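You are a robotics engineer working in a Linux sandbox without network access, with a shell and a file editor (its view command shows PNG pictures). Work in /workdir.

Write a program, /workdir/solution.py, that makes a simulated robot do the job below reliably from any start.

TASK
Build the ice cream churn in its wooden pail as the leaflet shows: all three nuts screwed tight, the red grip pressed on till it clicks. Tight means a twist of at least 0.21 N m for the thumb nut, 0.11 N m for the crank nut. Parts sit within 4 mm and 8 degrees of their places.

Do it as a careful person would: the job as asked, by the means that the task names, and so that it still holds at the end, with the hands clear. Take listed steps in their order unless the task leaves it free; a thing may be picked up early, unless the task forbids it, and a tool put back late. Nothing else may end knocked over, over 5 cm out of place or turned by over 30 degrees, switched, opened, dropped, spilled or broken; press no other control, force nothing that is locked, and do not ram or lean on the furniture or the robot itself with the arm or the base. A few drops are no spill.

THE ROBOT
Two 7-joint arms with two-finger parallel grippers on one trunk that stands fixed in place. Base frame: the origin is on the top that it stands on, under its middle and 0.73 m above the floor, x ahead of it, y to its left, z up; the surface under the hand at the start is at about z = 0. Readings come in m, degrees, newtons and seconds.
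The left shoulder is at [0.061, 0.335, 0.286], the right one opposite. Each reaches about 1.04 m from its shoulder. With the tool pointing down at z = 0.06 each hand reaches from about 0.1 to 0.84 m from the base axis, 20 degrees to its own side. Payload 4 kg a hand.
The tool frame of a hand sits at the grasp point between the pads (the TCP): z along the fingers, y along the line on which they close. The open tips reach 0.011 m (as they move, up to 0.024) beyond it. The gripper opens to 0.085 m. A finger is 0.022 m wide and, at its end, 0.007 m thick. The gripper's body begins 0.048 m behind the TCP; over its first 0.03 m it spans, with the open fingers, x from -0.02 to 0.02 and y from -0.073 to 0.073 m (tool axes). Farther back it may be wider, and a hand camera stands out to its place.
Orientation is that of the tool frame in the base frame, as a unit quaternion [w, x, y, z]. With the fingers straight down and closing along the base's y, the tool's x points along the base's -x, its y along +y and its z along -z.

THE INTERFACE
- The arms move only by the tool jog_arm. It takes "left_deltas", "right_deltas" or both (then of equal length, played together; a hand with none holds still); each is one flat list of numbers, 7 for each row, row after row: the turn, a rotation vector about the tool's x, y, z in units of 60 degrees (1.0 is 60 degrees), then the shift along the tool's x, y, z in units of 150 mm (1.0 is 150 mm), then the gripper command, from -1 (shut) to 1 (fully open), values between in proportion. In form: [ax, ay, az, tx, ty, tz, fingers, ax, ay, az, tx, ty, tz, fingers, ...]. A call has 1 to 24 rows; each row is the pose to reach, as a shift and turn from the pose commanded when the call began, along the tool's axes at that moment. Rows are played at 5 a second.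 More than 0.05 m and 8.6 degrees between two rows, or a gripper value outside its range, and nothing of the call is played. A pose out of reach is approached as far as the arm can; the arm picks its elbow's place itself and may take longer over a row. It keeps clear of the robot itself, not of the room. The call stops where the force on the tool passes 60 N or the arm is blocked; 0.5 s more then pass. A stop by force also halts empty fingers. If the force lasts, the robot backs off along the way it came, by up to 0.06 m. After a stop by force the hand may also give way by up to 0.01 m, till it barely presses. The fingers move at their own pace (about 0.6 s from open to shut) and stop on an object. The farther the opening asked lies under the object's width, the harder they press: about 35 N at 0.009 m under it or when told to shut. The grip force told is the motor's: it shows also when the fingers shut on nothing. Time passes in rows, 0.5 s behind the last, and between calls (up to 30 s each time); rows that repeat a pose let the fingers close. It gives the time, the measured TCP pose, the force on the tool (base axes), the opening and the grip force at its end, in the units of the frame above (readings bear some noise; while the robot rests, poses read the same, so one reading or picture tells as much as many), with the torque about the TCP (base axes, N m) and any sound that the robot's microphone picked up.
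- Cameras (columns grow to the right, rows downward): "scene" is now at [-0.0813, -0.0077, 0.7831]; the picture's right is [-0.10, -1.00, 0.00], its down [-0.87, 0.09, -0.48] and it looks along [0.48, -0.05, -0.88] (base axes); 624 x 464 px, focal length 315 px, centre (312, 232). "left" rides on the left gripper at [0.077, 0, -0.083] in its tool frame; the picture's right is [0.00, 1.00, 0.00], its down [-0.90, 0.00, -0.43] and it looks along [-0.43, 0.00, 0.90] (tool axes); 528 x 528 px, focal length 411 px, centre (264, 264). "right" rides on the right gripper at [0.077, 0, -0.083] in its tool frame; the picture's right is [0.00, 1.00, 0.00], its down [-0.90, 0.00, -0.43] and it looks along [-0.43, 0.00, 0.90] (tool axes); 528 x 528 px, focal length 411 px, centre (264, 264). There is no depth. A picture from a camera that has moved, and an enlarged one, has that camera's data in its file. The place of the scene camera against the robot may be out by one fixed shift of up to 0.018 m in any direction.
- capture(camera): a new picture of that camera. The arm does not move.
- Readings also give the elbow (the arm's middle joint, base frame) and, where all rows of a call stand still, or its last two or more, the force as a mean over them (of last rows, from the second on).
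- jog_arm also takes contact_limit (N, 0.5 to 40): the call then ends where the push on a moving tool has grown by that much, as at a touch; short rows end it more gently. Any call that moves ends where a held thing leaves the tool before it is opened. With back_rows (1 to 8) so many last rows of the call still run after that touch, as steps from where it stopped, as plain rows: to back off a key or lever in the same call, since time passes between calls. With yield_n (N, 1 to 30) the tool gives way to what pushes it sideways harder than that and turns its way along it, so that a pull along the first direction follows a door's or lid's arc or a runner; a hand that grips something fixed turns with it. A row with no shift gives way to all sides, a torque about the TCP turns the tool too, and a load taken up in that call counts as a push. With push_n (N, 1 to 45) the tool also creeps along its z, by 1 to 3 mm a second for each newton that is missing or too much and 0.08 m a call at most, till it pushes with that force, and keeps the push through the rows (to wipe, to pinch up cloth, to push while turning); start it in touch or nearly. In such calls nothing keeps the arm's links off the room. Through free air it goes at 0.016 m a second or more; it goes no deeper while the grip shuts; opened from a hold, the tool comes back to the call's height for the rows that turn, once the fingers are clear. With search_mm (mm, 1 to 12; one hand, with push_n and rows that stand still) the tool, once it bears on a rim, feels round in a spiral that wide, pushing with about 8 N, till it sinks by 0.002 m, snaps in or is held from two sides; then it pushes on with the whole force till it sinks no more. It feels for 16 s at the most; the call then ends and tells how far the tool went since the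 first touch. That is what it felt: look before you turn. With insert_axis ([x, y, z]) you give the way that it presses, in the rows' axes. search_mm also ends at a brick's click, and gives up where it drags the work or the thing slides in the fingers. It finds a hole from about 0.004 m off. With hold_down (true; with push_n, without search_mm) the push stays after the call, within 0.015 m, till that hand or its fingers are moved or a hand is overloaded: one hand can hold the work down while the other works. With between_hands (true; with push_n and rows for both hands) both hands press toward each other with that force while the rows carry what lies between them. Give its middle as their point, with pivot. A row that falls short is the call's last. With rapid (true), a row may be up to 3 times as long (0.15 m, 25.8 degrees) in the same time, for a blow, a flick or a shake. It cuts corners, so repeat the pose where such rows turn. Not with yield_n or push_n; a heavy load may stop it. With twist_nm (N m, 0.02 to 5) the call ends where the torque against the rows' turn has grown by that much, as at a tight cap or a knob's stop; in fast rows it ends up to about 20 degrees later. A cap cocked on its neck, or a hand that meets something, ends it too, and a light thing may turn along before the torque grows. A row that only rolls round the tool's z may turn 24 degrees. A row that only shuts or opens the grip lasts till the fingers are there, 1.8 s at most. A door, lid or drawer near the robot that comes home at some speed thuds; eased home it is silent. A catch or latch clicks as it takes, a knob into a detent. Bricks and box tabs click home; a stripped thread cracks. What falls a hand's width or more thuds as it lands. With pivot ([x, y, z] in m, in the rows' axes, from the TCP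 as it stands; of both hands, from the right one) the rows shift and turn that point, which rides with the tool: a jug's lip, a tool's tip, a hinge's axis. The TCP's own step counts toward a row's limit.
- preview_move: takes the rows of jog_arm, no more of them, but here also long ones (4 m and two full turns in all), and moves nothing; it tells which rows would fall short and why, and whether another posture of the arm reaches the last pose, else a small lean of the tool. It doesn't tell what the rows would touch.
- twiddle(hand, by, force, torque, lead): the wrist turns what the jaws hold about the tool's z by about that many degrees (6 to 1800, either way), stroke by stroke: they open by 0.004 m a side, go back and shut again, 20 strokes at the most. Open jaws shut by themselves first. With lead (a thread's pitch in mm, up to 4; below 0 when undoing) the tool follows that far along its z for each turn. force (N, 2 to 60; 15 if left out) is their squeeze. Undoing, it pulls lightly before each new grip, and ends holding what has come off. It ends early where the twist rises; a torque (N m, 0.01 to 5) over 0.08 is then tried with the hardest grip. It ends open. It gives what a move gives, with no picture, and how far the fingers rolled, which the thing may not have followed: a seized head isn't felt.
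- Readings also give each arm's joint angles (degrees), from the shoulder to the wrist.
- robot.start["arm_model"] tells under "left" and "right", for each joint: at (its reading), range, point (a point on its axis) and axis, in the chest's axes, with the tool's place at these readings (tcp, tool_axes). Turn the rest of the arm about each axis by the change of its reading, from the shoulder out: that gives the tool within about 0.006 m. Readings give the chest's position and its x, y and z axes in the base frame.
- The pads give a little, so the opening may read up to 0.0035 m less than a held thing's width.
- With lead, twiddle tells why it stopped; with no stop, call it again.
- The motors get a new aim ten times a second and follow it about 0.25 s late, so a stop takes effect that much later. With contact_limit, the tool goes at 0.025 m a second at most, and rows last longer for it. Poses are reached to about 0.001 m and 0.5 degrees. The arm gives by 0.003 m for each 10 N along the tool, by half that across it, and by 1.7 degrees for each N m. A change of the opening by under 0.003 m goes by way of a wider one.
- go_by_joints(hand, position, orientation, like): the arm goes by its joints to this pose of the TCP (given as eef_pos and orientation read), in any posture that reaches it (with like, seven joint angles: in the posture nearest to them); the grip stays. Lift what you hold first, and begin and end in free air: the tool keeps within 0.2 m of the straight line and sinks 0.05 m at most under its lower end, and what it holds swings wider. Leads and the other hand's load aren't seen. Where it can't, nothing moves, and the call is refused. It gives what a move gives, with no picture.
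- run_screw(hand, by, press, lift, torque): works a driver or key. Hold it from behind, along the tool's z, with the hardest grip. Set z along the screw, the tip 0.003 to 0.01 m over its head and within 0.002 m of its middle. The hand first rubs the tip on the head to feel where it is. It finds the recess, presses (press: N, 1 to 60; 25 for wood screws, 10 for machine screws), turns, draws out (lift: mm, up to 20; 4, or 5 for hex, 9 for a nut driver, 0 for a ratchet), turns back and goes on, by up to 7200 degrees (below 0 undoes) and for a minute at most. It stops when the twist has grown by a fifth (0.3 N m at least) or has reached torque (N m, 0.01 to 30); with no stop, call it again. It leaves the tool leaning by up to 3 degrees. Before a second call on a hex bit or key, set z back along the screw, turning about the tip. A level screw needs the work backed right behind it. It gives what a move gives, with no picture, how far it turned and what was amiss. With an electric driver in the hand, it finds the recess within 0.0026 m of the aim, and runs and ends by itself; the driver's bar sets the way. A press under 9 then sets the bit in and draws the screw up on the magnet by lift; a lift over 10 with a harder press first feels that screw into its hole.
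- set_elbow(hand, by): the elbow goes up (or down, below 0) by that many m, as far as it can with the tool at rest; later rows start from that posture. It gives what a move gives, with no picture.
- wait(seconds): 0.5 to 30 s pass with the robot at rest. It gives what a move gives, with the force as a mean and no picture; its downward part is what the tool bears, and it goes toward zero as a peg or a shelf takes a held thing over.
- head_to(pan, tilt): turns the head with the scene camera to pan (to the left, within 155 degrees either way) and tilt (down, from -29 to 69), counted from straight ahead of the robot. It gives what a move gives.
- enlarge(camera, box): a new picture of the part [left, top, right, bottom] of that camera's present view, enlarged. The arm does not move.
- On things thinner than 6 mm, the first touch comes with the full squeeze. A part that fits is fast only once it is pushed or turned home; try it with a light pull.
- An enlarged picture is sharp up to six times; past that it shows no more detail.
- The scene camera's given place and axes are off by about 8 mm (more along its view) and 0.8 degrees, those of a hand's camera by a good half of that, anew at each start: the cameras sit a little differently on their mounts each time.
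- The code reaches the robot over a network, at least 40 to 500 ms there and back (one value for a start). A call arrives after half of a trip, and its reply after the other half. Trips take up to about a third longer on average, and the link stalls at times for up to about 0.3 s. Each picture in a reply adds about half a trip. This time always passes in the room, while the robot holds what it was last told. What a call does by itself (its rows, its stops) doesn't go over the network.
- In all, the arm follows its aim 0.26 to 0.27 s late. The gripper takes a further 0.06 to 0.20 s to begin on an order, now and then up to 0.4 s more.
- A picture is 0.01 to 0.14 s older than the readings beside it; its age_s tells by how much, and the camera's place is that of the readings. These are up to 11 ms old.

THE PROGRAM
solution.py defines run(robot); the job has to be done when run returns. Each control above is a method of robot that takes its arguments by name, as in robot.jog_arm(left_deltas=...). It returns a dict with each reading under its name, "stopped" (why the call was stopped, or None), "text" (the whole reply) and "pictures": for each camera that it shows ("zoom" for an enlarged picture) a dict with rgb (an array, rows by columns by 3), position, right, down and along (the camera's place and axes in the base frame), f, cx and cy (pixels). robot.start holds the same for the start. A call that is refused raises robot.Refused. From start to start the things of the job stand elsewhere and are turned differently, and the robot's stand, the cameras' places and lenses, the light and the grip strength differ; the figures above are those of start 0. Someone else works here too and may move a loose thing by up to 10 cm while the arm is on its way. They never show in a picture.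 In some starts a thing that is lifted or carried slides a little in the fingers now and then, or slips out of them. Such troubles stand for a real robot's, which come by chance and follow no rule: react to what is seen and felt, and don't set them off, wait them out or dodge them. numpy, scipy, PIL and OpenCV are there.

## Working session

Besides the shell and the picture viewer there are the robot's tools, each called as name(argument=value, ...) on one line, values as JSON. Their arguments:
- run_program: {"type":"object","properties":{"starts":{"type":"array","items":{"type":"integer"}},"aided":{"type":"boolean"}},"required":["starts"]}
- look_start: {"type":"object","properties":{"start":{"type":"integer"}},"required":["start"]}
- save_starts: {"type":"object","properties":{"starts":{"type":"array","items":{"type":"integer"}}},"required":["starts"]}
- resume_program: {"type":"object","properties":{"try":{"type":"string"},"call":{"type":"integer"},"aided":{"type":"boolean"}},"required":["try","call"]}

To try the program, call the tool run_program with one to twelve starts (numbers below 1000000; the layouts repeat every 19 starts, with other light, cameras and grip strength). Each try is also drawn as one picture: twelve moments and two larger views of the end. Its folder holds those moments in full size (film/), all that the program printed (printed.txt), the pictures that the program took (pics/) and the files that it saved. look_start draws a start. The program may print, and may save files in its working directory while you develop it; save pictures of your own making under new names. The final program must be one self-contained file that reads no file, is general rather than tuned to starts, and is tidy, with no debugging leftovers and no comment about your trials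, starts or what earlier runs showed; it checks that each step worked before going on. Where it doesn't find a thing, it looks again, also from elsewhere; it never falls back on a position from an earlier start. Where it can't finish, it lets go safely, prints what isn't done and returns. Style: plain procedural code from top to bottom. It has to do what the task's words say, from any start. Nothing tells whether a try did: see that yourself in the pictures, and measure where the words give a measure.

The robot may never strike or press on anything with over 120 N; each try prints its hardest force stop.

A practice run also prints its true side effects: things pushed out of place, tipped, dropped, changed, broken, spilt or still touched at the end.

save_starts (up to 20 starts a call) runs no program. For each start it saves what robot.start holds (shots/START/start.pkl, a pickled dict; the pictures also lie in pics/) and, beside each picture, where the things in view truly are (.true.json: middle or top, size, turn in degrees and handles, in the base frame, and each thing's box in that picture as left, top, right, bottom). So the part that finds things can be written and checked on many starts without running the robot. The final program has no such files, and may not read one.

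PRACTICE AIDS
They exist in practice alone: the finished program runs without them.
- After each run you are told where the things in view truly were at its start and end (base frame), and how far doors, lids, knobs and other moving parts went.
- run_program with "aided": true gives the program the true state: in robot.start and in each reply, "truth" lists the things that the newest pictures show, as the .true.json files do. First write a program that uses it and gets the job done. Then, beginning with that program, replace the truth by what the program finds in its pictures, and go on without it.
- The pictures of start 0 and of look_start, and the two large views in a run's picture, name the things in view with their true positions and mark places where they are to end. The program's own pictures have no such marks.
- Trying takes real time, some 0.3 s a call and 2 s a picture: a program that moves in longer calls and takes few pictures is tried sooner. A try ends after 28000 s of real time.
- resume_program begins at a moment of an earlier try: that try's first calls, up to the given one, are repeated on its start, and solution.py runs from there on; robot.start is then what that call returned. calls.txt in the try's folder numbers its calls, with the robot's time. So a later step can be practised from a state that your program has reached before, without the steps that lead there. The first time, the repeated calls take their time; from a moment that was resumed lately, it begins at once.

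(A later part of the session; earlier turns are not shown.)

```bash
cd /workdir; cat src/h_survey.py src/y_debug.py src/z_run.py
```

```text
# ---------------------------------------------------------------- looking over the table


def lattice(centre, radius, step, height=0.015):
    line = np.arange(-radius, radius + step, step)
    offsets = np.array([(x, y, 0) for x in line for y in line if np.hypot(x, y) <= radius])
    return offsets + (centre[0], centre[1], height)


def blockers_but(*but):
    """What may hide a thing: the other things and the robot's fixed parts."""
    others = standing(*but) + [t for t in things(state="held") if not any(t is b for b in but)]
    return [(t["solids"], t["T"]) for t in others] + [(fixed_robot(), np.eye(4))]


def in_sight(view, cells, blockers=()):
    return unhidden(view, cells, blockers) & (norm(cells - view["pose"][:3, 3]) < 0.72)


def go_to_look(hand, cells, need, centre, radius, height=0.33, roll=None):
    """Goes to a pose over the centre, with the wrist near this roll, from which many of the needed cells show."""
    dice, here, options = rig["dice"], reading(hand, "joint angles"), []
    for _ in range(400 if roll is None else 1500):
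        spot = pose((*centre[:2], height + 0.07 * dice.random()), 360 * dice.random())
        T = pose(apply(spot, (radius * dice.random() ** 0.5, 0, 0)), 360 * dice.random(), dice.uniform(-10, 35))
        T = T @ POINTING_DOWN
        q = joints_for(hand, T)
        if q is not None and joint_room(hand, q) > 12 and (roll is None or abs(q[6] - roll) < 20):
            options.append((T, q, 1 / (1 + np.abs(q - here).max() / 400)))
    options.sort(key=lambda o: -o[2] * need @ in_sight(eye_of(hand, o[0]), cells))
    far_arm = balls_of(other(hand), reading(other(hand), "joint angles"))
    options = [(T, q, ease) for T, q, ease in options[:80]
               if min(arm_room(hand, q, FULL_GAP), between(balls_of(hand, q), far_arm)) > 0.04][:40]
    options.sort(key=lambda o: -o[2] * need @ in_sight(eye_of(hand, o[0], gap_of(hand)), cells, blockers_but()))
    for patience in (0, 5):
        for T, _, _ in options[:12]:
            if hand_room(T, FULL_GAP, standing(), 0.04) >= 0.04 and route_to(hand, T, 0, patience):
                return travel(hand, T)
    raise Trouble(f"the {hand} hand has no place to look from")


def cover(hand, centre, radius, reach, count, views=(), rolls=None):
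    """New pictures of the table round the centre, most of all where the given views show little of it."""
    cells, new = lattice(centre, radius, radius / 12), []
    blockers = blockers_but()
    free = np.min([distance_to(solids, apply(inverse(T), cells)) for solids, T in blockers], axis=0) > 0.005
    cells = cells[free & (cells[:, 0] > -0.08)]
    times = sum((in_sight(view, cells, blockers) for view in views), np.zeros(len(cells)))
    for roll in rolls or [None] * count:
        go_to_look(hand, cells, 0.3 ** times, centre, reach, roll=roll)
        new.append(take(hand))
        times += in_sight(new[-1], cells, blockers)
    return new


def round_of_rolls(hand, *rolls):
    """The rolls, beginning on the side where the wrist is now."""
    return rolls if reading(hand, "joint angles")[6] < 0 else rolls[::-1]


def matched_rays(views):
    """Pairs of views with the rays, in each camera's own axes, to spots that both show."""
    sift, pairs = cv2.SIFT_create(2500, contrastThreshold=0.02), []
    for view in views:
        if "spots" not in view["cache"]:
            grey = cv2.normalize(cv2.cvtColor(view["rgb"], cv2.COLOR_RGB2GRAY), None, 0, 255, cv2.NORM_MINMAX)
            spots, marks = sift.detectAndCompute(grey, open_mask(view).astype(np.uint8))
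            pixels = np.array([spot.pt for spot in spots]).reshape(-1, 2) - 0.25
            view["cache"]["spots"] = rays_of(dict(view, pose=np.eye(4)), pixels), marks
    for a, b in itertools.combinations([view for view in views if len(view["cache"]["spots"][0]) > 10], 2):
        (rays_a, marks_a), (rays_b, marks_b) = a["cache"]["spots"], b["cache"]["spots"]
        good = [(m.queryIdx, m.trainIdx) for m, n in cv2.BFMatcher().knnMatch(marks_a, marks_b, 2)
                if m.distance < 0.75 * n.distance]
        if len(good) >= 5:
            pairs.append((a, b, rays_a[np.array(good)[:, 0]], rays_b[np.array(good)[:, 1]]))
    return pairs


def set_mount(hand, mount, views):
    rig["mount"][hand] = mount
    for view in views:
        view["pose"] = view["given"] @ rig["mount"][view["camera"]]


def calibrate_on_spots(hand, views):
    """Finds how the hand's camera sits on its mount, so that rays to the same spot meet. Returns the spots."""
    pairs = matched_rays(views)

    def meet(x):
        out = []
        for a, b, rays_a, rays_b in pairs:
            A, B = (view["given"] @ twist(x) if view["camera"] == hand else view["pose"] for view in (a, b))
            u, v, step = rays_a @ A[:3, :3].T, rays_b @ B[:3, :3].T, B[:3, 3] - A[:3, 3]
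            across = np.cross(u, v)
            depth = (np.cross(step, v) * across).sum(1) / norm(across) ** 2
            out.append(np.c_[across @ step / norm(across), norm(across), depth, A[:3, 3] + u * depth[:, None]])
        return np.vstack(out)

    x, usual = np.zeros(6), np.array([0.005] * 3 + [0.008] * 3)
    for bound in (0.025, 0.005, 0.002, 0.001):
        miss, angle, depth, _, _, z = meet(x).T if pairs else np.zeros((6, 0))
        keep = (np.abs(miss) < bound) & (angle > 0.1) & (depth > 0.1) & (z > -0.05) & (z < 0.3)
        if keep.sum() < 20:
            return np.zeros((0, 3))
        x = least_squares(lambda y: np.r_[meet(y)[keep, 0] / bound * 4, y / usual], x, loss="cauchy", x_scale=usual).x
    set_mount(hand, twist(x), views)
    say("mount", hand, (x[:3] * 1e3).round(2), np.degrees(x[3:]).round(3), keep.sum(), np.median(abs(miss[keep])).round(5))  #DBG
    return meet(x)[keep, 3:]


def calibrate_on_things(hand, views, doubt):
    """Settles the camera's mount together with the places of the things, which may be off by doubt, on their edges."""
    marks = [t for t in standing() if t["kind"] in PARTS and t["kind"] not in ("pack", "slat")]
    spread = np.array([0.002] * 3 + [0.004] * 3 + [doubt, doubt, 7 * doubt] * len(marks))
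    seen = [(k, view, *visible_edges(view, t["solids"], t["T"], blockers_but(t), 0.003))
            for k, t in enumerate(marks) for view in views]
    seen, moved = [entry for entry in seen if len(entry[2]) >= 10], np.zeros(len(spread))
    for reach in (0.004, 0.003, 0.002, 0.002, 0.001, 0.001, 0.001) if seen else ():
        slopes, misses = [], []
        for k, view, points, tangents in seen:
            T = marks[k]["T"]
            miss, across = edge_misses(view, T, points, tangents, reach)
            rows = np.zeros((len(points), len(spread)))
            rows[:, :6] = -slopes_in(view["pose"], apply(T, points), across)
            rows[:, 6 + 3 * k:9 + 3 * k] = slopes_in(pose(T[:3, 3]), apply(T, points), across)[:, [0, 1, 5]]
            slopes.append(rows)
            misses.append(miss)
        change, support = robust_step(np.vstack(slopes), np.vstack(misses), spread, moved)
        moved += change
        set_mount(hand, rig["mount"][hand] @ twist(change[:6]), views)
        for thing, (dx, dy, turn) in zip(marks, change[6:].reshape(-1, 3)):
            place = thing["T"][:3, 3]
            thing["T"] = pose(place + (dx, dy, 0), np.degrees(turn)) @ shifted(thing["T"], -place)
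    say("mount change", hand, (moved[:3] * 1e3).round(2), np.degrees(moved[3:6]).round(3), len(seen), round(support, 2))  #DBG


def find_leaflets(spots):
    """Leaflets are flat sheets of spots that lean back by 30 degrees; the wall is close behind them."""
    found, spots = [], spots[spots[:, 2] > 0.02]
    for thing in standing():
        spots = spots[distance_to(thing["solids"], apply(inverse(thing["T"]), spots)) > 0.012]
    spots = spots[np.unique(np.round(spots / 0.008), axis=0, return_index=True)[1]]
    while len(spots) > 25:
        best = np.zeros(len(spots), bool), 0
        for yaw in np.arange(-100, 100, 0.5):
            depth = spots @ about("z", yaw)[:, 0] - spots[:, 2] * np.tan(np.radians(30))
            counts, bounds = np.histogram(depth, np.arange(0, 2, 0.003))
            on = np.abs(depth - bounds[np.argmax(counts[1:] + counts[:-1]) + 1]) < 0.004
            best = max(best, (on, yaw), key=lambda b: b[0].sum())
        on, yaw = best
        local = spots @ about("z", yaw)
        along = np.sort(local[on, 1])
        along = max(np.split(along, np.flatnonzero(np.diff(along) > 0.04) + 1), key=len)
        if len(along) < 25 or np.ptp(along) < 0.06 or np.ptp(local[on, 2]) < 0.08:
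            break
        foot = np.median(local[on, 0] - local[on, 2] * np.tan(np.radians(30)))
        T = pose(yaw=yaw) @ pose((foot, (along[0] + along[-1]) / 2, 0))
        sheet = [box(5, 0, 10, 1000 * (np.ptp(along) + 2 * np.clip(0.405 - np.ptp(along), 0, 0.025)), 0, 300)]
        found += [new_thing("leaflet", T @ pose(pitch=30), "fixed", sheet),
                  new_thing("wall", T, "fixed", [box(415, 0, 500, 3000 if not found else 400, -100, 1500)])]
        spots = spots[distance_to(sheet, apply(inverse(T @ pose(pitch=30)), spots)) > 0.02]
        say("leaflet", T[:2, 3], yaw, np.ptp(along).round(3), len(along))  #DBG
    return found


def make_way(hand, postures):
    """Folds the other arm away, unless it is well clear of this one in all these postures."""
    idle, busy = other(hand), np.vstack([balls_of(hand, q) for q in postures])
    now = between(balls_of(idle, reading(idle, "joint angles")), busy)
    if now > 0.13:
        return
    options, side = [], 1 if idle == "left" else -1
    for direction, radius in itertools.product(range(-60, 21 if idle == "left" else 141, 20), (FOLDED[0], 0.32)):
        T = folded_pose(idle, side * direction, radius)
        q = joints_for(idle, T)
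        room = min(between(balls_of(idle, q), busy), 0.16) - (abs(direction) / 90 + 8 * (radius - FOLDED[0])) * 0.012
        if room > now and min(hand_room(T, FULL_GAP, standing(), 0.03), arm_room(idle, q, FULL_GAP)) >= 0.03:
            options.append((room, T))
    for _, T in sorted(options, key=lambda o: -o[0])[:6]:
        if route_to(idle, T, 0):
            return travel(idle, T)


def withdraw(hand):
    """Lifts the hand clear of the work and folds the arm up over its own foot."""
    rise(hand, 0.36 - tool(hand)[2, 3])
    travel(hand, folded_pose(hand, bearing(tool(hand)[:3, 3] - rig["arm"][hand]["shoulder"])))


def rise(hand, height):
    """Moves the hand straight up by that much, or as far as the arm goes."""
    T = aim_of(hand)
    for h in np.arange(height, 0.005, -0.02):
        q = joints_for(hand, raised(T, h))
        if q is not None and joint_room(hand, q) > 2:
            return jog(hand, [raised(T, h)])


def look_closely(hand, points, enlarged=True):
    """Three pictures of the points, with the wrist rolled far each way."""
    views, centre = [], points.mean(0)
    for roll in round_of_rolls(hand, -110, 0, 110):
        go_to_look(hand, points, np.ones(len(points)), centre, 0.22, max(0.24, centre[2] + 0.17), roll)
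        margin = np.vstack([points + offset for offset in 0.025 * np.vstack([np.eye(3), -np.eye(3)])])
        views.append(take_close(hand, margin) if enlarged else take(hand))
    return views


def survey():
    """Calibrates the right hand's camera and finds the parts and what stands near them."""
    hand = "right"
    head = camera_pose(rig["robot"].start["pictures"]["scene"])
    centre = (head[:3, 3] - head[:3, 2] * head[2, 3] / head[2, 2] + tool(hand)[:3, 3]) / 2
    rise(hand, 0.36 - tool(hand)[2, 3])
    withdraw("left")
    views = cover(hand, centre, 0.36, 0.13, 5, rolls=round_of_rolls(hand, -130, -65, 0, 65, 130))
    learn_grey(views, lattice(centre, 0.3, 0.03))
    for radius in (0.45, 0.6, 0.8):
        calibrate_on_spots(hand, views)
        find(["pail"], views, centre, radius)
        if things("pail"):
            break
        views += cover(hand, centre, radius, 0.13, 4, views)
    else:
        raise Trouble("the pail was not found")
    pail = things("pail")[0]
    centre = pail["T"][:3, 3]
    views += look_closely(hand, apply(pail["T"], pail["skin"][::20]), False)
    find_turn(pail, PAIL[3:], views[-3:])
    views += cover(hand, centre, 0.52, 0.3, 6, views)
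    learn_grey(views, lattice(centre, 0.4, 0.03))
    spots = calibrate_on_spots(hand, views)
    find_all(views, centre, 0.56)
    calibrate_on_things(hand, views, 0.003)
    world["things"] += find_leaflets(spots)
    world.update(views=views, field=np.array([t["T"][:2, 3] for t in world["things"] if t["kind"] in PARTS]))
    rig["calibrated"] = {hand}
    pail["state"] = "placed"
    keep_state("survey")  #DBG
    find_missing(views, centre, 0.6)
    for view in views:
        view.update(open=None, cache=dict(spots=view["cache"]["spots"]))


def missing_parts():
    return [kind for kind in PARTS if len(things(kind)) < PARTS[kind]]


import pickle, time, warnings; warnings.simplefilter("ignore")  #DBG
TEST = {}  #DBG
np.set_printoptions(precision=4, suppress=True, linewidth=200)  #DBG
def say(*a):  #DBG
    with open('log.txt', 'a') as f: print(f"[{rig.get('n', 0)} {rig['now']['time']:.0f}s]", *a, file=f)  #DBG
def show(T): return f"{(T[:3,3]*1e3).round(1)} ypr {Rotation.from_matrix(T[:3,:3]).as_euler('ZYX',degrees=True).round(1)}"  #DBG
def trace(name, arguments, reply):  #DBG
    rig['n'] = rig.get('n', 0) + 1  #DBG
    extra = [l for l in reply['text'].split('\n') if not l.startswith(('left_', 'right_', 'chest', 'head pan', 'time:', 'taken', 'left joints', 'right joints', 'stops so far', 'truth')) and 'cx and cy' not in l]  #DBG
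    if extra or reply['stopped']: say('   <', name, {k: v for k, v in arguments.items() if 'deltas' not in k and k not in ('like', 'orientation', 'position')}, ' | '.join(extra)[:400])  #DBG
    if 'truth' in reply: TEST['truth'] = reply['truth']  #DBG
def keep_view(view):  #DBG
    view['n'] = rig['n']  #DBG
    with open(f"v{rig['n']:04d}.pkl", 'wb') as f: pickle.dump(dict(view, cache={}, rgb=cv2.imencode('.jpg', view['rgb'], [1, 97])[1] if TEST.get('jpg', 1) else view['rgb'], now={k: v for k, v in rig['now'].items() if k != 'pictures'}, truth=TEST.get('truth'), things=[(t['kind'], t['state'], t['T'], t['solids'] if t['kind'] not in SHAPES else None) for t in world['things']]), f)  #DBG
def keep_state(tag=''):  #DBG
    light = lambda v: dict(v, open=None, cache={}, rgb=cv2.imencode('.jpg', v['rgb'], [1, 97])[1])  #DBG
    with open("survey.pkl" if tag == 'survey' else f"s{rig['n']:04d}.pkl", 'wb') as f: pickle.dump(({k: v for k, v in rig.items() if k not in ('robot', 'shapes', 'lens')}, dict(world, views=[light(v) for v in world['views']] if tag == 'survey' else [])), f)  #DBG
    say('STATE', tag)  #DBG


# ---------------------------------------------------------------- the job


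def next_step():
    """The first step of the leaflet that is not done yet, and what it is done to; None at the end."""
    if not things("pail")[0].get("done"):
        return place_pail,
    for kind in list(PARTS)[1:]:
        if things(kind, "loose"):
            return seat, kind
        for nut in things(kind) if kind in NUTS else ():
            if not nut.get("done"):
                return screw, nut
        if kind == "crank nut" and not things("crank")[0].get("done"):
            return align_crank,
    return None if world["clicked"] else (press_grip,)


def seat(kind):
    if kind == "slat":
        offer_slot()
    if kind == "crank":
        look_at_drive()
    seat_next(kind)


def free_hands():
    """Puts back what a hand still holds, and notes where a part that has slipped out was last seen."""
    for hand in HANDS:
        part = rig["held"][hand]
        if part and holds(hand):
            put_down(hand, *part["origin"])
        elif part:
            world["last seen"] = apply(tool(hand) @ part["in_hand"], part["middle"])
            forget(part)
            rig["held"][hand] = None
            rise(hand, 0.3 - tool(hand)[2, 3])


def build():
    """Works through the steps. After a trouble it frees the hands and takes stock before it goes on."""
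    in_order, best, setbacks = not missing_parts(), 0, 0
    in_order &= not any(rig["held"].values())  #DBG
    while True:
        try:
            if not in_order:
                free_hands()
                take_stock(world.pop("last seen", things("pail")[0]["T"][:3, 3]) * (1, 1, 0))
                in_order = True
            step = next_step()
            if step is None:
                return
            keep_state(step[0].__name__)  #DBG
            step[0](*step[1:])
        except Trouble as trouble:
            say("TROUBLE", trouble)  #DBG
            keep_state("trouble")  #DBG
            in_order = False
            if str(trouble).startswith("not found"): raise  #DBG
            if setbacks >= 5 or rig["now"]["time"] > 3000: raise  #DBG
            if setbacks >= 12:
                raise
        progress = len(things(state="placed")) + sum(bool(t.get("done")) for t in things())
        best, setbacks = max(best, progress), 0 if progress > best else setbacks + 1
        if setbacks >= 9: raise Trouble("no progress")  #DBG
        if setbacks > 20:
            raise Trouble("the work does not get on")


def left_to_do():
    steps = [f"{kind} not in place" for kind in PARTS if len(things(kind, "placed")) < PARTS[kind]]
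    steps += [f"{kind} not tight" for kind in NUTS if sum(bool(t.get("done")) for t in things(kind)) < PARTS[kind]]
    return steps + ([] if world["clicked"] else ["grip not pressed on"])


def clear_hands():
    """Sets down what the hands hold and takes them up, away from the work."""
    try:
        free_hands()
        for hand in HANDS:
            rise(hand, 0.36 - tool(hand)[2, 3])
    except Trouble as trouble:
        print("The hands are not clear:", trouble)


def run(robot):
    connect(robot)
    try:
        survey()
        build()
        print("The churn is built.")
    except Trouble as trouble:
        print(f"Not finished ({trouble}):", ", ".join(left_to_do()))
    clear_hands()
    say("END")  #DBG
```

```bash
cd /workdir; cat src/i_plan.py
```

```text
# ---------------------------------------------------------------- choosing how to move a part

# Where the fingertips hold a part (x, y, z), its width there (all mm), the yaw of the hand, and a cost.
HOLDS = {
    "pail": [(0, 85.4, 72, 9, 0, 0)],
    "pack": [(0, 0, 73, 22, 0, 0), (0, 0, 73, 45.5, 90, 1.5)],
    "can": [(0, 47.4, 94, 3.8, 0, 0)],
    "dasher": [(0, 0, 135, 13.7, 0, 0)],
    "slat": [(2.5, 0, 80, 5, 0, 0), (2.5, 0, 85, 5, 0, 1.5)],
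    "lid": [(0, 0, 19.5, 29.4, 0, 0)],
    "bridge": [(0, 0, 2.5, 38, 0, 0), (36, 0, 2.5, 38, 0, 0.7), (70, 0, 2.5, 38, 0, 2)],
    "thumb nut": [(0, 0, 5, 29.6, 0, 0)],
    "bush": [(0, 0, 13.7, 30, 0, 0), (0, 0, 9, 30, 0, 1)],
    "crank": [(0, 0, 3, 25.8, 0, 0), (32, 0, 2, 17.5, 0, 1.5), (0, 0, 10.5, 27.8, 90, 3)],
    "crank nut": [(0, 0, 5, 28, 0, 0)],
    "grip": [(0, 0, 21, 24.3, 0, 0), (0, 0, 28, 24.3, 0, 1)],
}
# The same for a part that lies anyhow, but with a point on the line on which the pads close.
LINES = {
    "pack": [(0, 0, z, width, yaw, abs(z - 50) / 25) for z in (25, 47, 68) for width, yaw in ((22, 0), (45.5, 90))],
    "can": [(0, 47.4, 99, 3.8, 0, 0)],
    "dasher": [(0, 0, 135, 13.7, 0, 0.5), (0, 0, 105, 13.7, 0, 0)],
    "slat": [(0, 0, z, width, yaw, 0) for z in (12, 45, 65, 82) for width, yaw in ((5, 0), (19.7, 90))],
    "lid": [(0, 0, 22, 29.4, 0, 0)],
    "bridge": [(x, 0, 7.5, 38, 0, x / 40) for x in (0, 36, 70)],
    "thumb nut": [(0, 0, 12, 29.6, 0, 0)],
    "bush": [(0, 0, 16, 30, 0, 0), (0, 0, 3, 18, 0, 0.5)],
    "crank": [(0, 0, 8, 25.8, 0, 0), (32, 0, 4.5, 17.5, 0, 0), (62, 0, 30, 7.9, 0, 2), (62, 0, 30, 7.9, 90, 2)],
    "crank nut": [(0, 0, 12, 28, 0, 0)],
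    "grip": [(0, 0, 30, 24.3, 0, 0)],
}
# The tool's pose in the part's frame as it comes and once it holds, the width held, openings to come with, and a cost.
Grasp = collections.namedtuple("Grasp", "approach hold width gaps cost")
# For each kind: the part that it goes on, its seats there, the height of its foot when seated, the heights over that
# at which it meets the first and the last rim, and how far over the seat it may be let go.
Seat = collections.namedtuple("Seat", "base places height first last drop")
SEATS = {
    "pack": Seat("pail", [pose(yaw=a) @ pose((0.0648, 0, 0), 90) for a in range(30, 360, 60)], 0.012, 0.095, 0.014, 0.02),
    "can": Seat("pail", [pose()], 0.012, 0.095, 0.014, 0.004),
    "dasher": Seat("can", [pose()], 0.016, 0.104, 0.01, 0.0),
    "slat": Seat("dasher", [pose((0.0317, 0, 0)), pose((-0.0317, 0, 0))], 0.02, 0.1, 0.0125, 0.012),
    "lid": Seat("dasher", [pose()], 0.112, 0.09, 0.008, 0.006),
    "bridge": Seat("pail", [pose()], 0.15, 0.052, 0.012, 0.003),
    "thumb nut": Seat("pail", [pose((0.101, 0, 0)), pose((-0.101, 0, 0))], 0.1723, 0.0067, 0.0057, 0.0),
    "bush": Seat("dasher", [pose()], 0.1525, 0.0495, 0.0125, 0.009),
    "crank": Seat("dasher", [pose()], 0.1715, 0.0305, 0.012, 0.002),
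    "crank nut": Seat("dasher", [pose()], 0.1935, 0.0085, 0.007, 0.0),
    "grip": Seat("crank", [pose((0.062, 0, 0))], 0.1805, 0.0375, 0.008, 0.0),
}
PAD_SHIFTS = np.array([(x, 0, z / 2) for x in range(-10, 11) for z in range(-20, 21)]) / 1e3
AWKWARD = 16
CENTRED_BY = {"lid": "can", "bush": "bridge"}


def key_of(T):
    return (np.round(T[:3], 4) + 0.0).tobytes()


def turns_of(kind):
    """The yaws by which a part can be turned and still be held, or seated, in the same way."""
    return range(0, 360, 15 if kind == "dasher" else SYMMETRY.get(kind, 15))


def openings(width, skew=0):
    return [min(width + more + abs(skew) * 0.0006, FULL_GAP) for more in (0.024, 0.014, 0.008)]


@functools.cache
def grasps_of(kind):
    """The ways to hold an upright part. The fingers may come askew to flat sides, and turn the part as they close."""
    grasps, part = {}, [new_thing(kind, np.eye(4))]
    skews = (0, -15, 15, -30, 30) if kind in ("pack", "crank") else (0,)
    for hold, flip, pitch, skew in itertools.product(HOLDS[kind], (0, 180), range(-60, 76, 15), skews):
        x, y, tip, width, yaw, cost = hold
        tips, width = np.array([x, y, max(tip, 1.5 + 11 * abs(np.sin(np.radians(pitch))))]) / 1e3, width / 1e3
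        back, gaps = POINTING_DOWN @ pose((0, 0, -reach_of_tips(width))), openings(width, skew)
        A, G = pose(tips, yaw + flip + skew, pitch) @ back, pose(tips, yaw + flip, pitch) @ back
        if room_of(*hand_shape(gaps[1]), A, part, 0.01) > 0.001:
            for turn in (pose(yaw=spin) for spin in turns_of(kind)):
                grasps[key_of(turn @ A)] = Grasp(turn @ A, turn @ G, width, gaps, cost + abs(skew) / 6)
    return list(grasps.values())


@functools.cache
def pad_contacts(kind):
    """For each way to turn the hand on a part: the fingertips' pose, the width, a cost, and the square millimetres
    of the part that lie between the pads for each of PAD_SHIFTS."""
    contacts = []
    grid = np.stack(np.meshgrid(np.arange(-21, 21) + 0.5, 0, np.arange(-80, 20) / 2 + 0.25, indexing="ij"), -1) / 1e3

    def area(tips, y):
        inside = distance_to(SHAPES[kind], apply(tips, grid.reshape(-1, 3) + (0, y, 0))) < 0.0005
        return np.lib.stride_tricks.sliding_window_view(inside.reshape(42, 100), (22, 60)).sum((2, 3)).ravel() / 2

    for line, flip, pitch in itertools.product(LINES[kind], (0, 180), range(0, 360, 15)):
        *point, width = np.array(line[:4]) / 1e3
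        tips, touch = pose(point, line[4] + flip, pitch) @ POINTING_DOWN, []
        for side in (-1, 1):
            within, beyond = (area(tips, side * y) for y in (max(width / 2 - 0.0012, 0), width / 2 + 0.0015))
            touch.append(within * (beyond == 0))
        contacts.append((tips, width, line[5], np.min(touch, axis=0)))
    return contacts


def unspin(kind, G):
    """The turn of a round part about its axis that brings the line on which the pads close along y."""
    return pose(yaw=0 if kind in SYMMETRY else 90 - bearing(G[:3, 1]))


def grasps_between(part, rest):
    """The ways to hold the part as it lies and to set it down in that rest, with much of it between the pads."""
    kind, grasps, alone = part["kind"], {}, [new_thing(part["kind"], np.eye(4))]
    for (tips, width, cost, touch), spin in itertools.product(pad_contacts(kind), turns_of(kind)):
        G, back = pose(yaw=spin) @ tips, pose((0, 0, -reach_of_tips(width)))
        ends = part["T"] @ G, rest @ unspin(kind, G) @ G
        if max(T[2, 2] for T in ends) > 0.1 or len(turns_of(kind)) > 2 and abs(ends[0][2, 1]) > 0.14:
            continue
        clear = np.min([pads_height(T @ back, width) + PAD_SHIFTS @ T[2, :3] for T in ends], axis=0) > 0.0003
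        merit = touch * clear - 20 * norm(PAD_SHIFTS)
        for deepest in (0.01, 0.002, -0.005):
            best = np.argmax(merit * (PAD_SHIFTS[:, 2] <= deepest))
            H = G @ pose(PAD_SHIFTS[best]) @ back
            if merit[best] >= 10 and room_of(*hand_shape(openings(width)[1]), H, alone, 0.01) > 0.001:
                grasps[key_of(H)] = Grasp(H, H, width, openings(width), 30 / np.sqrt(touch[best]) + cost)
    return list(grasps.values())


def height_to_clear(thing, T, within):
    """How far the thing at T must rise to be well over all that stands near it."""
    skin, tallest = apply(T, thing["skin"]), 0.0
    low, high = skin.min(0) - within, skin.max(0) + within
    for neighbour in standing(thing):
        points = apply(neighbour["T"], neighbour["skin"])
        near = ((points > low) & (points < high))[:, :2].all(1)
        if near.any() and neighbour["kind"] in SHAPES:
            tallest = max(tallest, points[near, 2].max())
    return tallest + 0.02 - skin[:, 2].min()


def reach_cost(hand, T):
    q = joints_for(hand, T) if T[2, 2] < 0.1 else None
    if q is None or joint_room(hand, q * [0, 0, 0, 1, 0, 0, 0]) < 4:
        return np.inf
    return abs(q[6]) / 150 + (180 - tilt_of(T)) / 24


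def pads_height(T, width):
    """How high the lowest corner of the closed pads is with the tool at T."""
    return apply(T, (0, 0, reach_of_tips(width)))[2] - np.abs(T[2, :2]) @ (0.011, width / 2 + 0.007)


def station(hand, T, gap, others, tops, least, drop=0.0):
    """How the hand can come straight down to T, or to at most drop over it; None if it cannot.

    It starts from as near to the higher of the tops as the arm allows.
    """
    stop = next((h for h in np.arange(0, drop + 1e-6, 0.001) if hand_room(raised(T, h), gap, others, 0.004) >= least), None)
    if stop is None:
        return None
    height, tightest = stop + 0.004, 0.012
    while height < max(tops):
        room = hand_room(raised(T, height), gap, others)
        if room < least:
            return None
        height, tightest = height + max(room, 0.005), min(tightest, room)
    for top in np.linspace(max(tops), tops[0], 1 + int(np.ceil((max(tops) - tops[0]) / 0.03))):
        posture = posture_for(hand, [raised(T, h) for h in np.linspace(stop, top, 4)], gap)
        if posture:
            return dict(gap=gap, top=top, stop=stop, swivel=posture[0],
                        cost=posture[1] + (0.012 - tightest) * 200 + (max(tops) - top) * 40
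                        + stop * 60 + max(stop - 0.011, 0) * 1000)
    return None


def pick_station(hand, part, grasp):
    """The station for taking a part. Where the part itself is in the way, the hand comes the last bit along its axis."""
    T, tops = part["T"] @ grasp.approach, (0.05, max(0.08, height_to_clear(part, part["T"], 0.06)))
    if hand_room(part["T"] @ grasp.hold, grasp.width, standing(part), 0.002) < 0.0005:
        return None
    for gap in grasp.gaps:
        found, lead = station(hand, T, gap, standing(part), tops, 0.002), np.eye(4)
        if found and any(hand_room(raised(T, h), gap, [part]) < 0.001 for h in (0.01, 0.02, 0.035, 0.05)):
            lead = pose((0, 0, -0.05))
            found = station(hand, T @ lead, gap, standing(), tops, 0.002)
        if found:
            eye = eye_of(hand, raised(T @ lead, found["top"]))
            seen = unhidden(eye, outline_of(part), blockers_but(part))
            return dict(found, lead=lead, cost=found["cost"] + (grasp.gaps[0] - gap) * 100 + 6 * (1 - seen.mean()) ** 2)
    return None


def place_station(hand, part, goal, G, width, depth, drop):
    """The station for a part held at G that has to sink by depth from where it can first touch."""
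    tops = depth + 0.02, max(0.05, height_to_clear(part, goal, 0.15))
    return station(hand, goal @ G, width + (0.005 if width < 0.01 else 0.008), standing(part), tops, 0.001, drop)


def plan_move(parts, grasps, goals, depth, drop):
    """The easiest way to take one of the parts to one of the goals, which come with costs; or None."""
    reach, stations, options = {}, {}, []

    def quick(hand, T, width):
        key = hand, key_of(T)
        if key not in reach:
            reach[key] = reach_cost(hand, T) if pads_height(T, width) > 0.0002 else np.inf
        return reach[key]

    for hand, grasp, part in itertools.product(HANDS, grasps, parts):
        bias = 0 if hand == "right" else 2 if hand in rig["calibrated"] else 5
        begin = bias + grasp.cost + quick(hand, part["T"] @ grasp.approach, grasp.width)
        spin = unspin(part["kind"], grasp.hold)
        for goal, more in [(goal @ spin, more) for goal, more in goals if begin < np.inf]:
            end = more + quick(hand, raised(goal @ grasp.hold, drop / 2), grasp.width)
            options += [(begin + end, hand, part, grasp, goal)] * int(end < np.inf)
    best = None
    for bound, hand, part, grasp, goal in sorted(options, key=lambda option: option[0]):
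        if best and bound >= best["cost"] - 0.3:
            break
        start, end = (hand, "pick", key_of(part["T"] @ grasp.approach)), (hand, "place", key_of(goal @ grasp.hold))
        if start not in stations and stations.get(end, True):
            stations[start] = pick_station(hand, part, grasp)
        if end not in stations and stations.get(start):
            stations[end] = place_station(hand, part, goal, grasp.hold, grasp.width, depth, drop)
        if stations.get(start) and stations.get(end):
            cost = bound + stations[start]["cost"] + stations[end]["cost"]
            if not best or cost < best["cost"]:
                best = dict(cost=cost, hand=hand, part=part, grasp=grasp, goal=goal, pick=stations[start],
                            place=stations[end])
    return best


def base_of(kind):
    return things(SEATS[kind].base, "placed")[0]


def free_seats(kind):
    """The seats of this kind that are still empty, the one nearest to the right arm's foot first."""
    base = base_of(kind)["T"]
    seats = [pose((*base[:2, 3], SEATS[kind].height), yaw_of(base)) @ seat for seat in SEATS[kind].places]
    seats = [S for S in seats if all(norm(S[:2, 3] - t["T"][:2, 3]) > 0.025 for t in things(kind, "placed"))]
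    seats.sort(key=lambda S: norm(S[:2, 3] - rig["arm"]["right"]["shoulder"][:2]))
    return seats[::-1] if kind == "slat" else seats


def outward_at(place, hand="right"):
    return bearing(place - rig["arm"][hand]["shoulder"])


def hand_over(place, width, roll):
    """The right tool's pose with the fingertips at that place, rolled clockwise."""
    return pose(place + UP * reach_of_tips(width), outward_at(place) + 180 - roll) @ POINTING_DOWN


def plan_seating(kind, parts):
    seat = free_seats(kind)[0]
    goals = [(seat @ pose(yaw=turn), 0) for turn in ((0, 180) if kind == "crank" else turns_of(kind))]
    if kind == "dasher":
        goals = [(goal, abs(wrap(yaw_of(goal) - outward_at(seat[:3, 3]), 180)) / 45) for goal, _ in goals]
    return plan_move(parts, grasps_of(kind), goals, SEATS[kind].first, SEATS[kind].drop)


def room_for_nuts(T):
    """How much room the right hand has to turn the thumb nuts of a pail at T, up to what is ample."""
    postures = [joints_for("right", hand_over(apply(T @ stud, (0, 0, 0.173)), 0.03, roll))
                for stud in SEATS["thumb nut"].places for roll in (-100, 0, 100)]
    return min([0.045] + [-1 if q is None else arm_room("right", q, 0.043) for q in postures])


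def plan_sliding(pail):
    """A short slide of the pail that gives the hand more room at its nuts, if that is needed; or None."""
    now, goals = room_for_nuts(pail["T"]), []
    for way, length, turn in itertools.product(range(0, 360, 20), (0.02, 0.04), (-22, -11, 0, 11, 22)) if now < 0.04 else ():
        goal = shifted(pail["T"], length * about("z", way)[:, 0]) @ pose(yaw=turn)
        room = room_for_nuts(goal)
        steps = (blend(pail["T"], goal, share) for share in (1, 0.7, 0.4))
        if room > now + 0.008 and all(room_of(PAIL, pail["skin"], T, standing(pail), 0.02) > 0.01 for T in steps):
            goals.append((goal, (0.045 - room) * 400 + length * 20 + abs(turn) / 30))
    return plan_move([pail], [g for g in grasps_of("pail") if tilt_of(g.hold) > 145], goals, 0, 0) if goals else None


def free_slots():
    slots = [holder["T"] @ slot for holder in things("holder") for slot in HOLDER_SLOTS]
    return [S for S in slots if all(apart(S, slat["T"]) > 0.01 for slat in things("slat", "loose"))]


def outside_field(places):
    """How far the places lie outside the stretch of table on which the parts were found; below zero inside."""
    sides = ConvexHull(world["field"]).equations
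    return (places[..., :2] @ sides[:, :2].T + sides[:, 2]).max(-1)


def free_spots(part):
    """A few roomy places among those of the parts, easy for the right arm."""
    cells = lattice(world["field"].mean(0), 0.5, 0.025, 0.01)
    cells = cells[outside_field(cells) < 0]
    room = np.min([distance_to(solids, apply(inverse(T), cells + UP * height))
                   for solids, T in blockers_but(part) for height in (0, 0.1)], axis=0)
    stretch = norm(cells[:, :2] - rig["arm"]["right"]["shoulder"][:2])
    merit = np.minimum(room, 0.14) - 0.3 * np.maximum(np.abs(stretch - 0.45) - 0.12, 0)
    merit, spots = merit + 0.01 * rig["dice"].random(len(cells)), []
    merit[norm(cells - middle_of(part)) < 0.05] -= 0.05
    for _ in range(4):
        spots.append(cells[merit.argmax()] * (1, 1, 0))
        merit[norm(cells - spots[-1]) < 0.1] = -9
    return spots


def plan_setting_down(part):
    """A move that stands the part upright in a free place or, failing that, lays it on its side there; or None."""
    kind, spots = part["kind"], [pose(spot, yaw) for spot in free_spots(part) for yaw in range(0, 360, 30)]
    side = next(rest for rest in rests_of(kind) if 50 < tilt_of(rest) < 130)
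    for rest in (np.eye(4), side, side @ pose(yaw=180)):
        in_holder = kind == "slat" and tilt_of(rest) < 1
        goals = [spot @ rest for spot in spots]
        goals = [goal for goal in goals if room_of(part["solids"], part["skin"], goal, standing(part), 0.02) > 0.015]
        grasps = grasps_between(part, rest) + (grasps_of(kind) if max(tilt_of(part["T"]), tilt_of(rest)) < 10 else [])
        plan = plan_move([part], grasps, [(goal, 0) for goal in (free_slots() if in_holder else goals)], 0.02 * in_holder, 0)
        if plan:
            return plan
    return None


def ways_into_the_open(part):
    """Short shifts that bring the part away from what stands round it, the best first."""
    others, ways = standing(part) + [new_thing("robot", np.eye(4), solids=fixed_robot())], []
    for way, length in itertools.product(range(0, 360, 20), (0.035, 0.07)):
        shift = length * about("z", way)[:, 0]
        rooms = [room_of(part["solids"], part["skin"], shifted(part["T"], share * shift), others, 0.08)
                 for share in np.linspace(0, 1, 6)]
        if min(rooms) > min(rooms[0], 0.003) - 0.001:
            ways.append((rooms[-1] - 0.5 * max(outside_field(middle_of(part) + shift), 0), shift))
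    return [shift for _, shift in sorted(ways, key=lambda way: -way[0])]


def plan_dragging(part):
    """How the closed fingertips can press on a part that cannot be gripped, and draw it into the open; or None."""
    inner, others = apply(part["T"], inner_points(part["kind"])), standing(part)
    spot = inner.mean(0)
    spot[2] = inner[norm((inner - spot)[:, :2]) < 0.014, 2].max(initial=0) + 0.002
    poses = [pose(spot, yaw, pitch) @ POINTING_DOWN @ pose((0.011 * np.sign(pitch), 0, -reach_of_tips(0)))
             for yaw in range(0, 360, 20) for pitch in (0, -20, 20, -40, 40, 55)]
    options = [(reach_cost(hand, T) + 3 * (hand == "left"), hand, T) for hand in HANDS for T in poses
               if min(hand_room(raised(T, h), 0, [part]) for h in (0.008, 0.02, 0.05)) > 0]
    for shift in ways_into_the_open(part)[:8]:
        for cost, hand, T in sorted(options, key=lambda option: option[0]):
            way = [shifted(T, share * shift) for share in np.linspace(0, 1, 5)]
            if cost < np.inf and all(hand_room(P, 0, others) > 0.003 for P in way) and posture_for(hand, way, 0):
                at = station(hand, T, 0, others, (0.05, 0.1), 0.003)
                if at:
                    return dict(at, hand=hand, T=T, shift=shift)
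    return None


def ways_to_take(part):
    """In how many ways a hand can take the upright part, counted up to three."""
    ways = (pick_station(hand, part, grasp) for hand in HANDS for grasp in sorted(grasps_of(part["kind"]), key=lambda g: g.cost)
            if reach_cost(hand, part["T"] @ grasp.approach) < np.inf)
    return len(list(itertools.islice(filter(None, ways), 3)))


def shut_in_by(kind):
    """A loose part that would be hard to take once the next seat of this kind is filled, or None."""
    everything, seat = world["things"], free_seats(kind)[0]
    for part in things(state="loose"):
        if part["kind"] != kind or PARTS[kind] > 1:
            if norm(part["T"][:2, 3] - seat[:2, 3]) < 0.22 and not part.get("tried early"):
                world["things"] = everything + [new_thing(kind, seat, "placed")]
                after = ways_to_take(part)
                world["things"] = everything
                if after < 3 and after < ways_to_take(part):
                    part["tried early"] = True
                    return part
    return None


def in_the_way_of(part):
    """The movable part that most keeps the hand from this one, or None."""
    movable = [t for t in standing(part) if can_be_taken(t) and apart(t["T"], part["T"]) < 0.25]
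    everything = world["things"]
    world["things"] = [t for t in everything if not any(t is m for m in movable)]
    plan = plan_setting_down(part) if movable else None
    world["things"] = everything
    if plan is None:
        return None
    T, gap = part["T"] @ plan["grasp"].approach, plan["pick"]["gap"]
    return min(movable, key=lambda t: min(hand_room(raised(T, h), gap, [t], 0.05) for h in (0, 0.02, 0.04, 0.07)))
```

```bash
cd /workdir; sed -n 1,330p src/j_build.py
```

```text
# ---------------------------------------------------------------- looking again


def outline_of(thing, T=None):
    return apply(thing["T"] if T is None else T, thing["skin"][::5])


def share_in_sight(thing, view):
    """The share of the thing's edges that neither the frame nor another thing keeps from the view."""
    eye = apply(inverse(thing["T"]), view["pose"][:3, 3])
    points = edges_of(thing["solids"], eye, 0.004)[0]
    points = points[~hidden_by(thing["solids"], points, eye)]
    return float(unhidden(view, apply(thing["T"], points), blockers_but(thing)).mean())


def refitted(thing, views, reaches=(0.004, 0.002, 0.001)):
    """The thing's pose with its place and yaw corrected from the views, or None if they do not bear it out."""
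    T, support = fit_level(thing, views, thing["T"], reaches)
    say("  refit", thing["kind"], "v", views[0]["n"], ((T - thing["T"])[:2, 3] * 1e3).round(2), round(wrap(yaw_of(T) - yaw_of(thing["T"])), 1), "sup", round(support, 2), "seen", round(share_in_sight(thing, views[0]), 2))  #DBG
    return T if support > 0.6 else None


def refit(thing, views, reaches=(0.004, 0.002, 0.001)):
    """Corrects the pose of a thing from the views. Returns whether they bear it out."""
    T = refitted(thing, views, reaches)
    if T is not None:
        set_pose(thing, T)
    return T is not None


def forget(thing):
    """Strikes a thing, and what sits on it, from the known things."""
    for rider in [t for t in world["things"] if t["on"] is thing]:
        forget(rider)
    world["things"] = [t for t in world["things"] if t is not thing]


def give_up_place(thing, why="is not where it was"):
    """Ends the step, and has the thing looked for anew."""
    world["last seen"] = middle_of(thing)
    forget(thing["on"] if thing["on"] and thing["on"]["kind"] == "holder" else thing)
    raise Trouble(f"the {thing['kind']} {why}")


def check_surroundings(hand, part):
    """Makes sure that the part and the loose things near it still stand where they stood."""
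    view = take(hand)
    if part["on"] and part["on"]["kind"] == "holder":
        refit(part["on"], [view], (0.008, 0.004, 0.002, 0.001))
    if not (refit(part, [view]) or refit(part, [view], (0.01, 0.006, 0.003, 0.001))):
        give_up_place(part)
    for thing in standing(part):
        if thing["state"] == "loose" and apart(thing["T"], part["T"]) < 0.15 + thing["size"]:
            if share_in_sight(thing, view) > 0.7 and refitted(thing, [view]) is None:
                give_up_place(thing)


def can_be_taken(thing):
    return thing["state"] == "loose" or thing["kind"] == "pack" and not things("can", "placed")


def places_for(kind):
    """The free seats of the kind, if their base is there, and the slats' free slots."""
    seats = free_seats(kind) if things(SEATS[kind].base, "placed") else []
    return seats + (free_slots() if kind == "slat" else [])


def sits_in(kind, T, place, slack=0.0):
    """Whether a part at T sits in that place; slack is how much lower it may be."""
    off = inverse(place) @ T
    turned = kind in SYMMETRY and kind != "dasher" and abs(wrap(yaw_of(off), 180)) > 6
    return norm(off[:2, 3]) < 0.0035 and -0.004 - slack < off[2, 3] < 0.003 and tilt_of(off) < 5 and not turned


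def add_part(kind, T):
    """Takes note of a part that was found, which may have come to sit in its seat."""
    part = new_thing(kind, T if kind in SYMMETRY else T @ pose(yaw=bearing(T[2, :2].round(6))))
    for place in places_for(kind):
        if sits_in(kind, T, place):
            part["T"] = pose((*T[:2, 3], place[2, 3]), yaw_of(T))
            if any(apart(place, slot) < 0.001 for slot in free_slots()):
                part["on"] = things("holder")[0]
            else:
                part.update(state="placed", on=base_of(kind))
    say("FOUND", kind, part["state"], show(part["T"]))  #DBG
    world["things"].append(part)


def hand_to_look_at(place):
    """Readies the hand that can best look at a place: the right one, unless the left is much nearer."""
    right, left = (norm(place[:2] - rig["arm"][hand]["shoulder"][:2]) for hand in HANDS)
    hand = "left" if right > max(0.7, left + 0.1) else "right"
    stretch = np.clip(left if hand == "left" else right, 0.3, 0.6)
    poses = [folded_pose(hand, np.clip(outward_at(place, hand), -140, 140) + turn, stretch, 0.33) for turn in (-20, 0, 20)]
    make_way(hand, [joints_for(hand, T) for T in poses])
    if hand not in rig["calibrated"]:
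        calibrate(hand, place)
    return hand


def find_missing(views, centre, radius):
    """Takes a close look wherever the views hint at a missing part, and notes the parts that are borne out."""
    find(["holder"], views, centre, radius)
    for kind in missing_parts():
        while kind in missing_parts():
            score, T = best_pose(kind, views, centre, radius, places_for(kind))
            say("hint", kind, round(score, 2), T is not None and show(T))  #DBG
            if score < 0.4:
                break
            points = outline_of(new_thing(kind, T))
            close = look_closely(hand_to_look_at(points.mean(0)), points)
            score, T = best_pose(kind, close, points.mean(0), 0.04, places_for(kind), [T])
            say("close", kind, "v", close[0]["n"], round(score, 2), T is not None and show(T))  #DBG
            if score < 0.66:
                break
            add_part(kind, T)


def follow_pail(views):
    """Corrects the pail's pose, with all that is in it; searches for it if it has been moved."""
    pail, everything = things("pail")[0], world["things"]
    if max(share_in_sight(pail, view) for view in views) < 0.15 or refit(pail, views):
        return
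    world["things"] = [t for t in everything if t["state"] != "placed"]
    found = upright_ones("pail", views, area_round(views, pail["T"][:3, 3], 0.25), {})
    world["things"] = everything
    if found:
        T = max(found, key=lambda entry: entry[0])[2]
        set_pose(pail, pose(T[:3, 3], yaw_of(pail["T"]) + wrap(yaw_of(T) - yaw_of(pail["T"]), 180)))


def take_stock(centre):
    """Checks the things round a place, and looks for missing parts there and then farther and farther off."""
    for radius, count in ((0.2, 3), (0.35, 4), (0.65, 7), (0.65, 7)):
        hand = hand_to_look_at(centre)
        set_fingers(hand, FULL_GAP)
        views = cover(hand, centre, radius, 0.15 + radius / 3, count)
        follow_pail(views)
        for thing in [t for t in standing() if can_be_taken(t) or t["kind"] == "holder"]:
            clear = [view for view in views if share_in_sight(thing, view) > 0.5]
            if len(clear) > 1 and norm(middle_of(thing) - centre) < radius + 0.1 and not refit(thing, clear):
                forget(thing)
        find_missing(views, centre, radius + 0.05)
        if not missing_parts():
            return
        if radius > 0.3:
            centre = things("pail")[0]["T"][:3, 3]
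    raise Trouble("not found: " + ", ".join(missing_parts()))


def calibrate(hand, centre):
    """Calibrates the second hand's camera against the pictures of the first."""
    centre = (centre + things("pail")[0]["T"][:3, 3]) / 2
    views = cover(hand, centre, 0.36, 0.2, 5, rolls=round_of_rolls(hand, -130, -65, 0, 65, 130))
    learn_grey(views, lattice(centre, 0.3, 0.03))
    calibrate_on_spots(hand, views + world["views"])
    calibrate_on_things(hand, views, 0.0005)
    rig["calibrated"].add(hand)


# ---------------------------------------------------------------- taking a part and putting it down


def lower(hand, way, limit=6):
    """Goes slowly through the poses, stopping at a touch. Returns how far from the last it ends."""
    length = sum(apart(a, b) for a, b in zip(way, way[1:]))
    lead_in = int(np.ceil(apart(tool(hand), way[0]) / 0.02))
    if lead_in > 1:
        jog(hand, way[:1], step=0.02)
    reply = jog(hand, way, step=max(0.002, length / (23 - min(len(way), 4))), contact_limit=limit)
    say("  lower", round(length * 1e3), "ends", ((tool(hand) - way[-1])[:3, 3] * 1e3).round(1), "F", reading(hand, "wrist_force"), bool(reply["stopped"]))  #DBG
    return apart(tool(hand), way[-1])


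def holds(hand):
    """Whether the fingers are kept from closing as far as they are told."""
    return gap_of(hand) > rig["gap"][hand] + 0.0015


def check_hold(hand):
    part = rig["held"][hand]
    if not holds(hand) or abs(gap_of(hand) - part["width"]) > 0.004:
        raise Trouble(f"the {part['kind']} is not properly between the fingers")


def pick_up(plan):
    """Looks at the part from above and again with the fingers round it, takes it and lifts it."""
    hand, part, grasp, at = plan["hand"], plan["part"], plan["grasp"], plan["pick"]

    def before(height):
        return raised(part["T"] @ grasp.approach @ at["lead"], height)

    set_fingers(hand, at["gap"])
    travel(hand, before(at["top"]), at["swivel"])
    check_surroundings(hand, part)
    way = [before(at["top"])] + [before(0)] * int(at["lead"][2, 3] < 0)
    short = lower(hand, way + [part["T"] @ grasp.approach])
    if short > 0.003 or not refit(part, [take_close(hand, outline_of(part))], (0.002, 0.001)):
        jog(hand, way[::-1])
        give_up_place(part)
    set_fingers(hand, max(grasp.width - 0.012, 0))
    error = inverse(tool(hand)) @ part["T"] @ grasp.approach
    part.update(state="held", on=None, width=grasp.width, origin=(part["T"], at),
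                in_hand=pose(error[:3, 3] * (1, 0, 1)) @ inverse(grasp.hold))
    rig["held"][hand] = part
    say("  closed gap", round(gap_of(hand) * 1e3, 1), "force", reading(hand, "gripper_force"), show(error))  #DBG
    check_hold(hand)
    T = aim_of(hand)
    jog(hand, [raised(T, 0.01), raised(T, 0.02), raised(T, 0.035), raised(T, at["top"])], step=0.025)
    check_hold(hand)


def fit_in_hand(hand, view, jammed=False):
    """Corrects the pose of the held part where the view shows that it has slid or, once jammed, swung between the pads.

    Only edges that run from one pad to the other tell of that, and a slat held flat has too few for the swing.
    """
    part, T = rig["held"][hand], view["tool"]
    frame, P = pose(apply(T, (0, 0, 0.015)), bearing(T[:3, 1]) - 90), T @ part["in_hand"]
    starts = [(sunk, 0, 0) for sunk in (0, 0.005, 0.01)]
    if jammed and (part["kind"] != "slat" or part["width"] > 0.01):
        starts += itertools.product((0, 0.005), (0, -3, 3, -6, 6), (0.08,))

    def attempt(sunk, swung, doubt):
        free, reaches = (0.0003, 0.0001, 0.005, 0, doubt, 0), (0.005,) * (doubt > 0) + (0.003, 0.0015, 0.001)
        S = raised(frame @ pose(pitch=swung) @ inverse(frame) @ P, -sunk)
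        S, support = fit([view], part["solids"], S, free, reaches, (), 0.0005, frame, T[:3, 1])
        return support - 5 * norm(apply(S @ inverse(P), frame[:3, 3]) - frame[:3, 3]) - 0.1 * (doubt > 0), S

    merit, S = max((attempt(*start) for start in starts), key=lambda a: a[0])
    say("  in hand v", view["n"], show(inverse(frame) @ S @ inverse(P) @ frame), round(merit, 2))  #DBG
    if merit > 0.5 and (turn_between(S, P) > 0.5 or not -0.0015 < (S - P)[2, 3] < 0.0025):
        say("  SLID")  #DBG
        part["T"], part["in_hand"] = S, inverse(T) @ S


def let_go(hand, gap, top):
    """Opens the fingers a little and draws the hand straight up."""
    rig["held"][hand] = None
    set_fingers(hand, gap)
    T = aim_of(hand)
    jog(hand, [raised(T, 0.005), raised(T, 0.015), raised(T, 0.03), raised(T, max(top, 0.035))], step=0.025)


def put_down(hand, goal, at):
    """Carries the held part to a free place, lowers it till it touches, and lets go."""
    part = rig["held"][hand]

    def target(height):
        return raised(goal, height) @ inverse(part["in_hand"])

    travel(hand, target(at["top"]), at["swivel"])
    for attempt in range(3):
        fit_in_hand(hand, take_close(hand, outline_of(part, tool(hand) @ part["in_hand"])), attempt > 0)
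        short = lower(hand, [target(0.035), target(-0.004)], 4) - 0.004
        if not holds(hand):
            raise Trouble(f"the {part['kind']} has slipped out")
        if short < 0.008 or attempt == 2:
            break
        jog(hand, [target(0.035)])
    forget(part)
    let_go(hand, at["gap"], at["top"])
    add_part(part["kind"], goal)
    part = world["things"][-1]
    if not refit(part, [take_close(hand, outline_of(part))]):
        give_up_place(part)


def way_into_can(T):
    """Poses that dip two of the dasher's four feet into the can and then the other two; at T they are level with its rim."""
    steps = [(5, 1, -1), (0, 1, -1), (0, 1, -1), (0, 1, 1), (0, 1, 1), (-6, 0.5, 1), (-12, 0, 0)]
    return [T @ twist(np.array([0.0011 * side, 0.0011 * side, height / 1e3, -0.06 * lean, 0.06 * lean, 0]))
            for height, lean, side in steps]


def put_in(plan):
    """Carries the held part over its seat, looks at both, lowers it, lets go, and checks how it sits."""
    hand, part, at = plan["hand"], plan["part"], plan["place"]
    kind, pail = part["kind"], things("pail")[0]
    base, seat = base_of(kind), SEATS[kind]
    on_base = inverse(plan["base pose"]) @ plan["goal"]

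    def goal():
        G = base["T"] @ on_base
        return G if kind in SYMMETRY else shifted(plan["goal"], (G - plan["goal"])[:3, 3])

    def target(height):
        return raised(goal(), height) @ inverse(part["in_hand"])

    travel(hand, target(at["top"]), at["swivel"])
    check_hold(hand)
    view = take(hand)
    fit_in_hand(hand, view)
    if not refit(pail, [view]) and share_in_sight(pail, view) > 0.2:
        raise Trouble("the pail is not where it was")
    height = seat.first + 0.01
    for attempt in range(2 if kind == "dasher" else 4):
        jog(hand, [target(height)], step=0.02)
        check_hold(hand)
        view = take_close(hand, np.vstack([outline_of(part, raised(goal(), h)) for h in (0, height)]))
        fit_in_hand(hand, view, attempt > 0)
        if kind == "thumb nut" or share_in_sight(base, view) > 0.35:
            refit(base, [view], (0.002, 0.001, 0.0005))
        aside = (things(CENTRED_BY.get(kind, seat.base))[0]["T"] - base["T"])[:3, 3] * (1, 1, 0)
        way = [target(seat.last + 0.004), shifted(target(seat.last + 0.001), aside)] if aside.any() else []
        if kind == "dasher":
            way = [P @ inverse(part["in_hand"]) for P in way_into_can(raised(goal(), seat.first))]
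        T = shifted(target(at["stop"]), aside)
        lower(hand, [target(height), *way, raised(T, 0 if at["stop"] else -0.002)])
        check_hold(hand)
        if norm(plan["grasp"].hold[:2, 3]) > 0.03 and kind == "crank":
            fit_in_hand(hand, take_close(hand, outline_of(part, goal())), True)
            T = shifted(target(at["stop"]), aside)
        if (tool(hand) - T)[2, 3] > seat.last / 2 and attempt >= 2:
            jog(hand, [], rest=2, push_n=6, search_mm=3, insert_axis=(-tool(hand)[2, :3]).tolist())
            rig["aim"][hand] = None
            check_hold(hand)
        say("  short", round((tool(hand) - T)[2, 3] * 1e3, 1))  #DBG
        if (tool(hand) - T)[2, 3] <= seat.last / 2:
            break
    else:
        jog(hand, [target(at["top"])], step=0.02)
        raise Trouble(f"the {kind} does not go in")
    part.update(T=shifted(goal(), aside), state="placed", on=base)
    let_go(hand, at["gap"], at["top"] - at["stop"])
    if not is_seated(hand, part):
        give_up_place(part)
```

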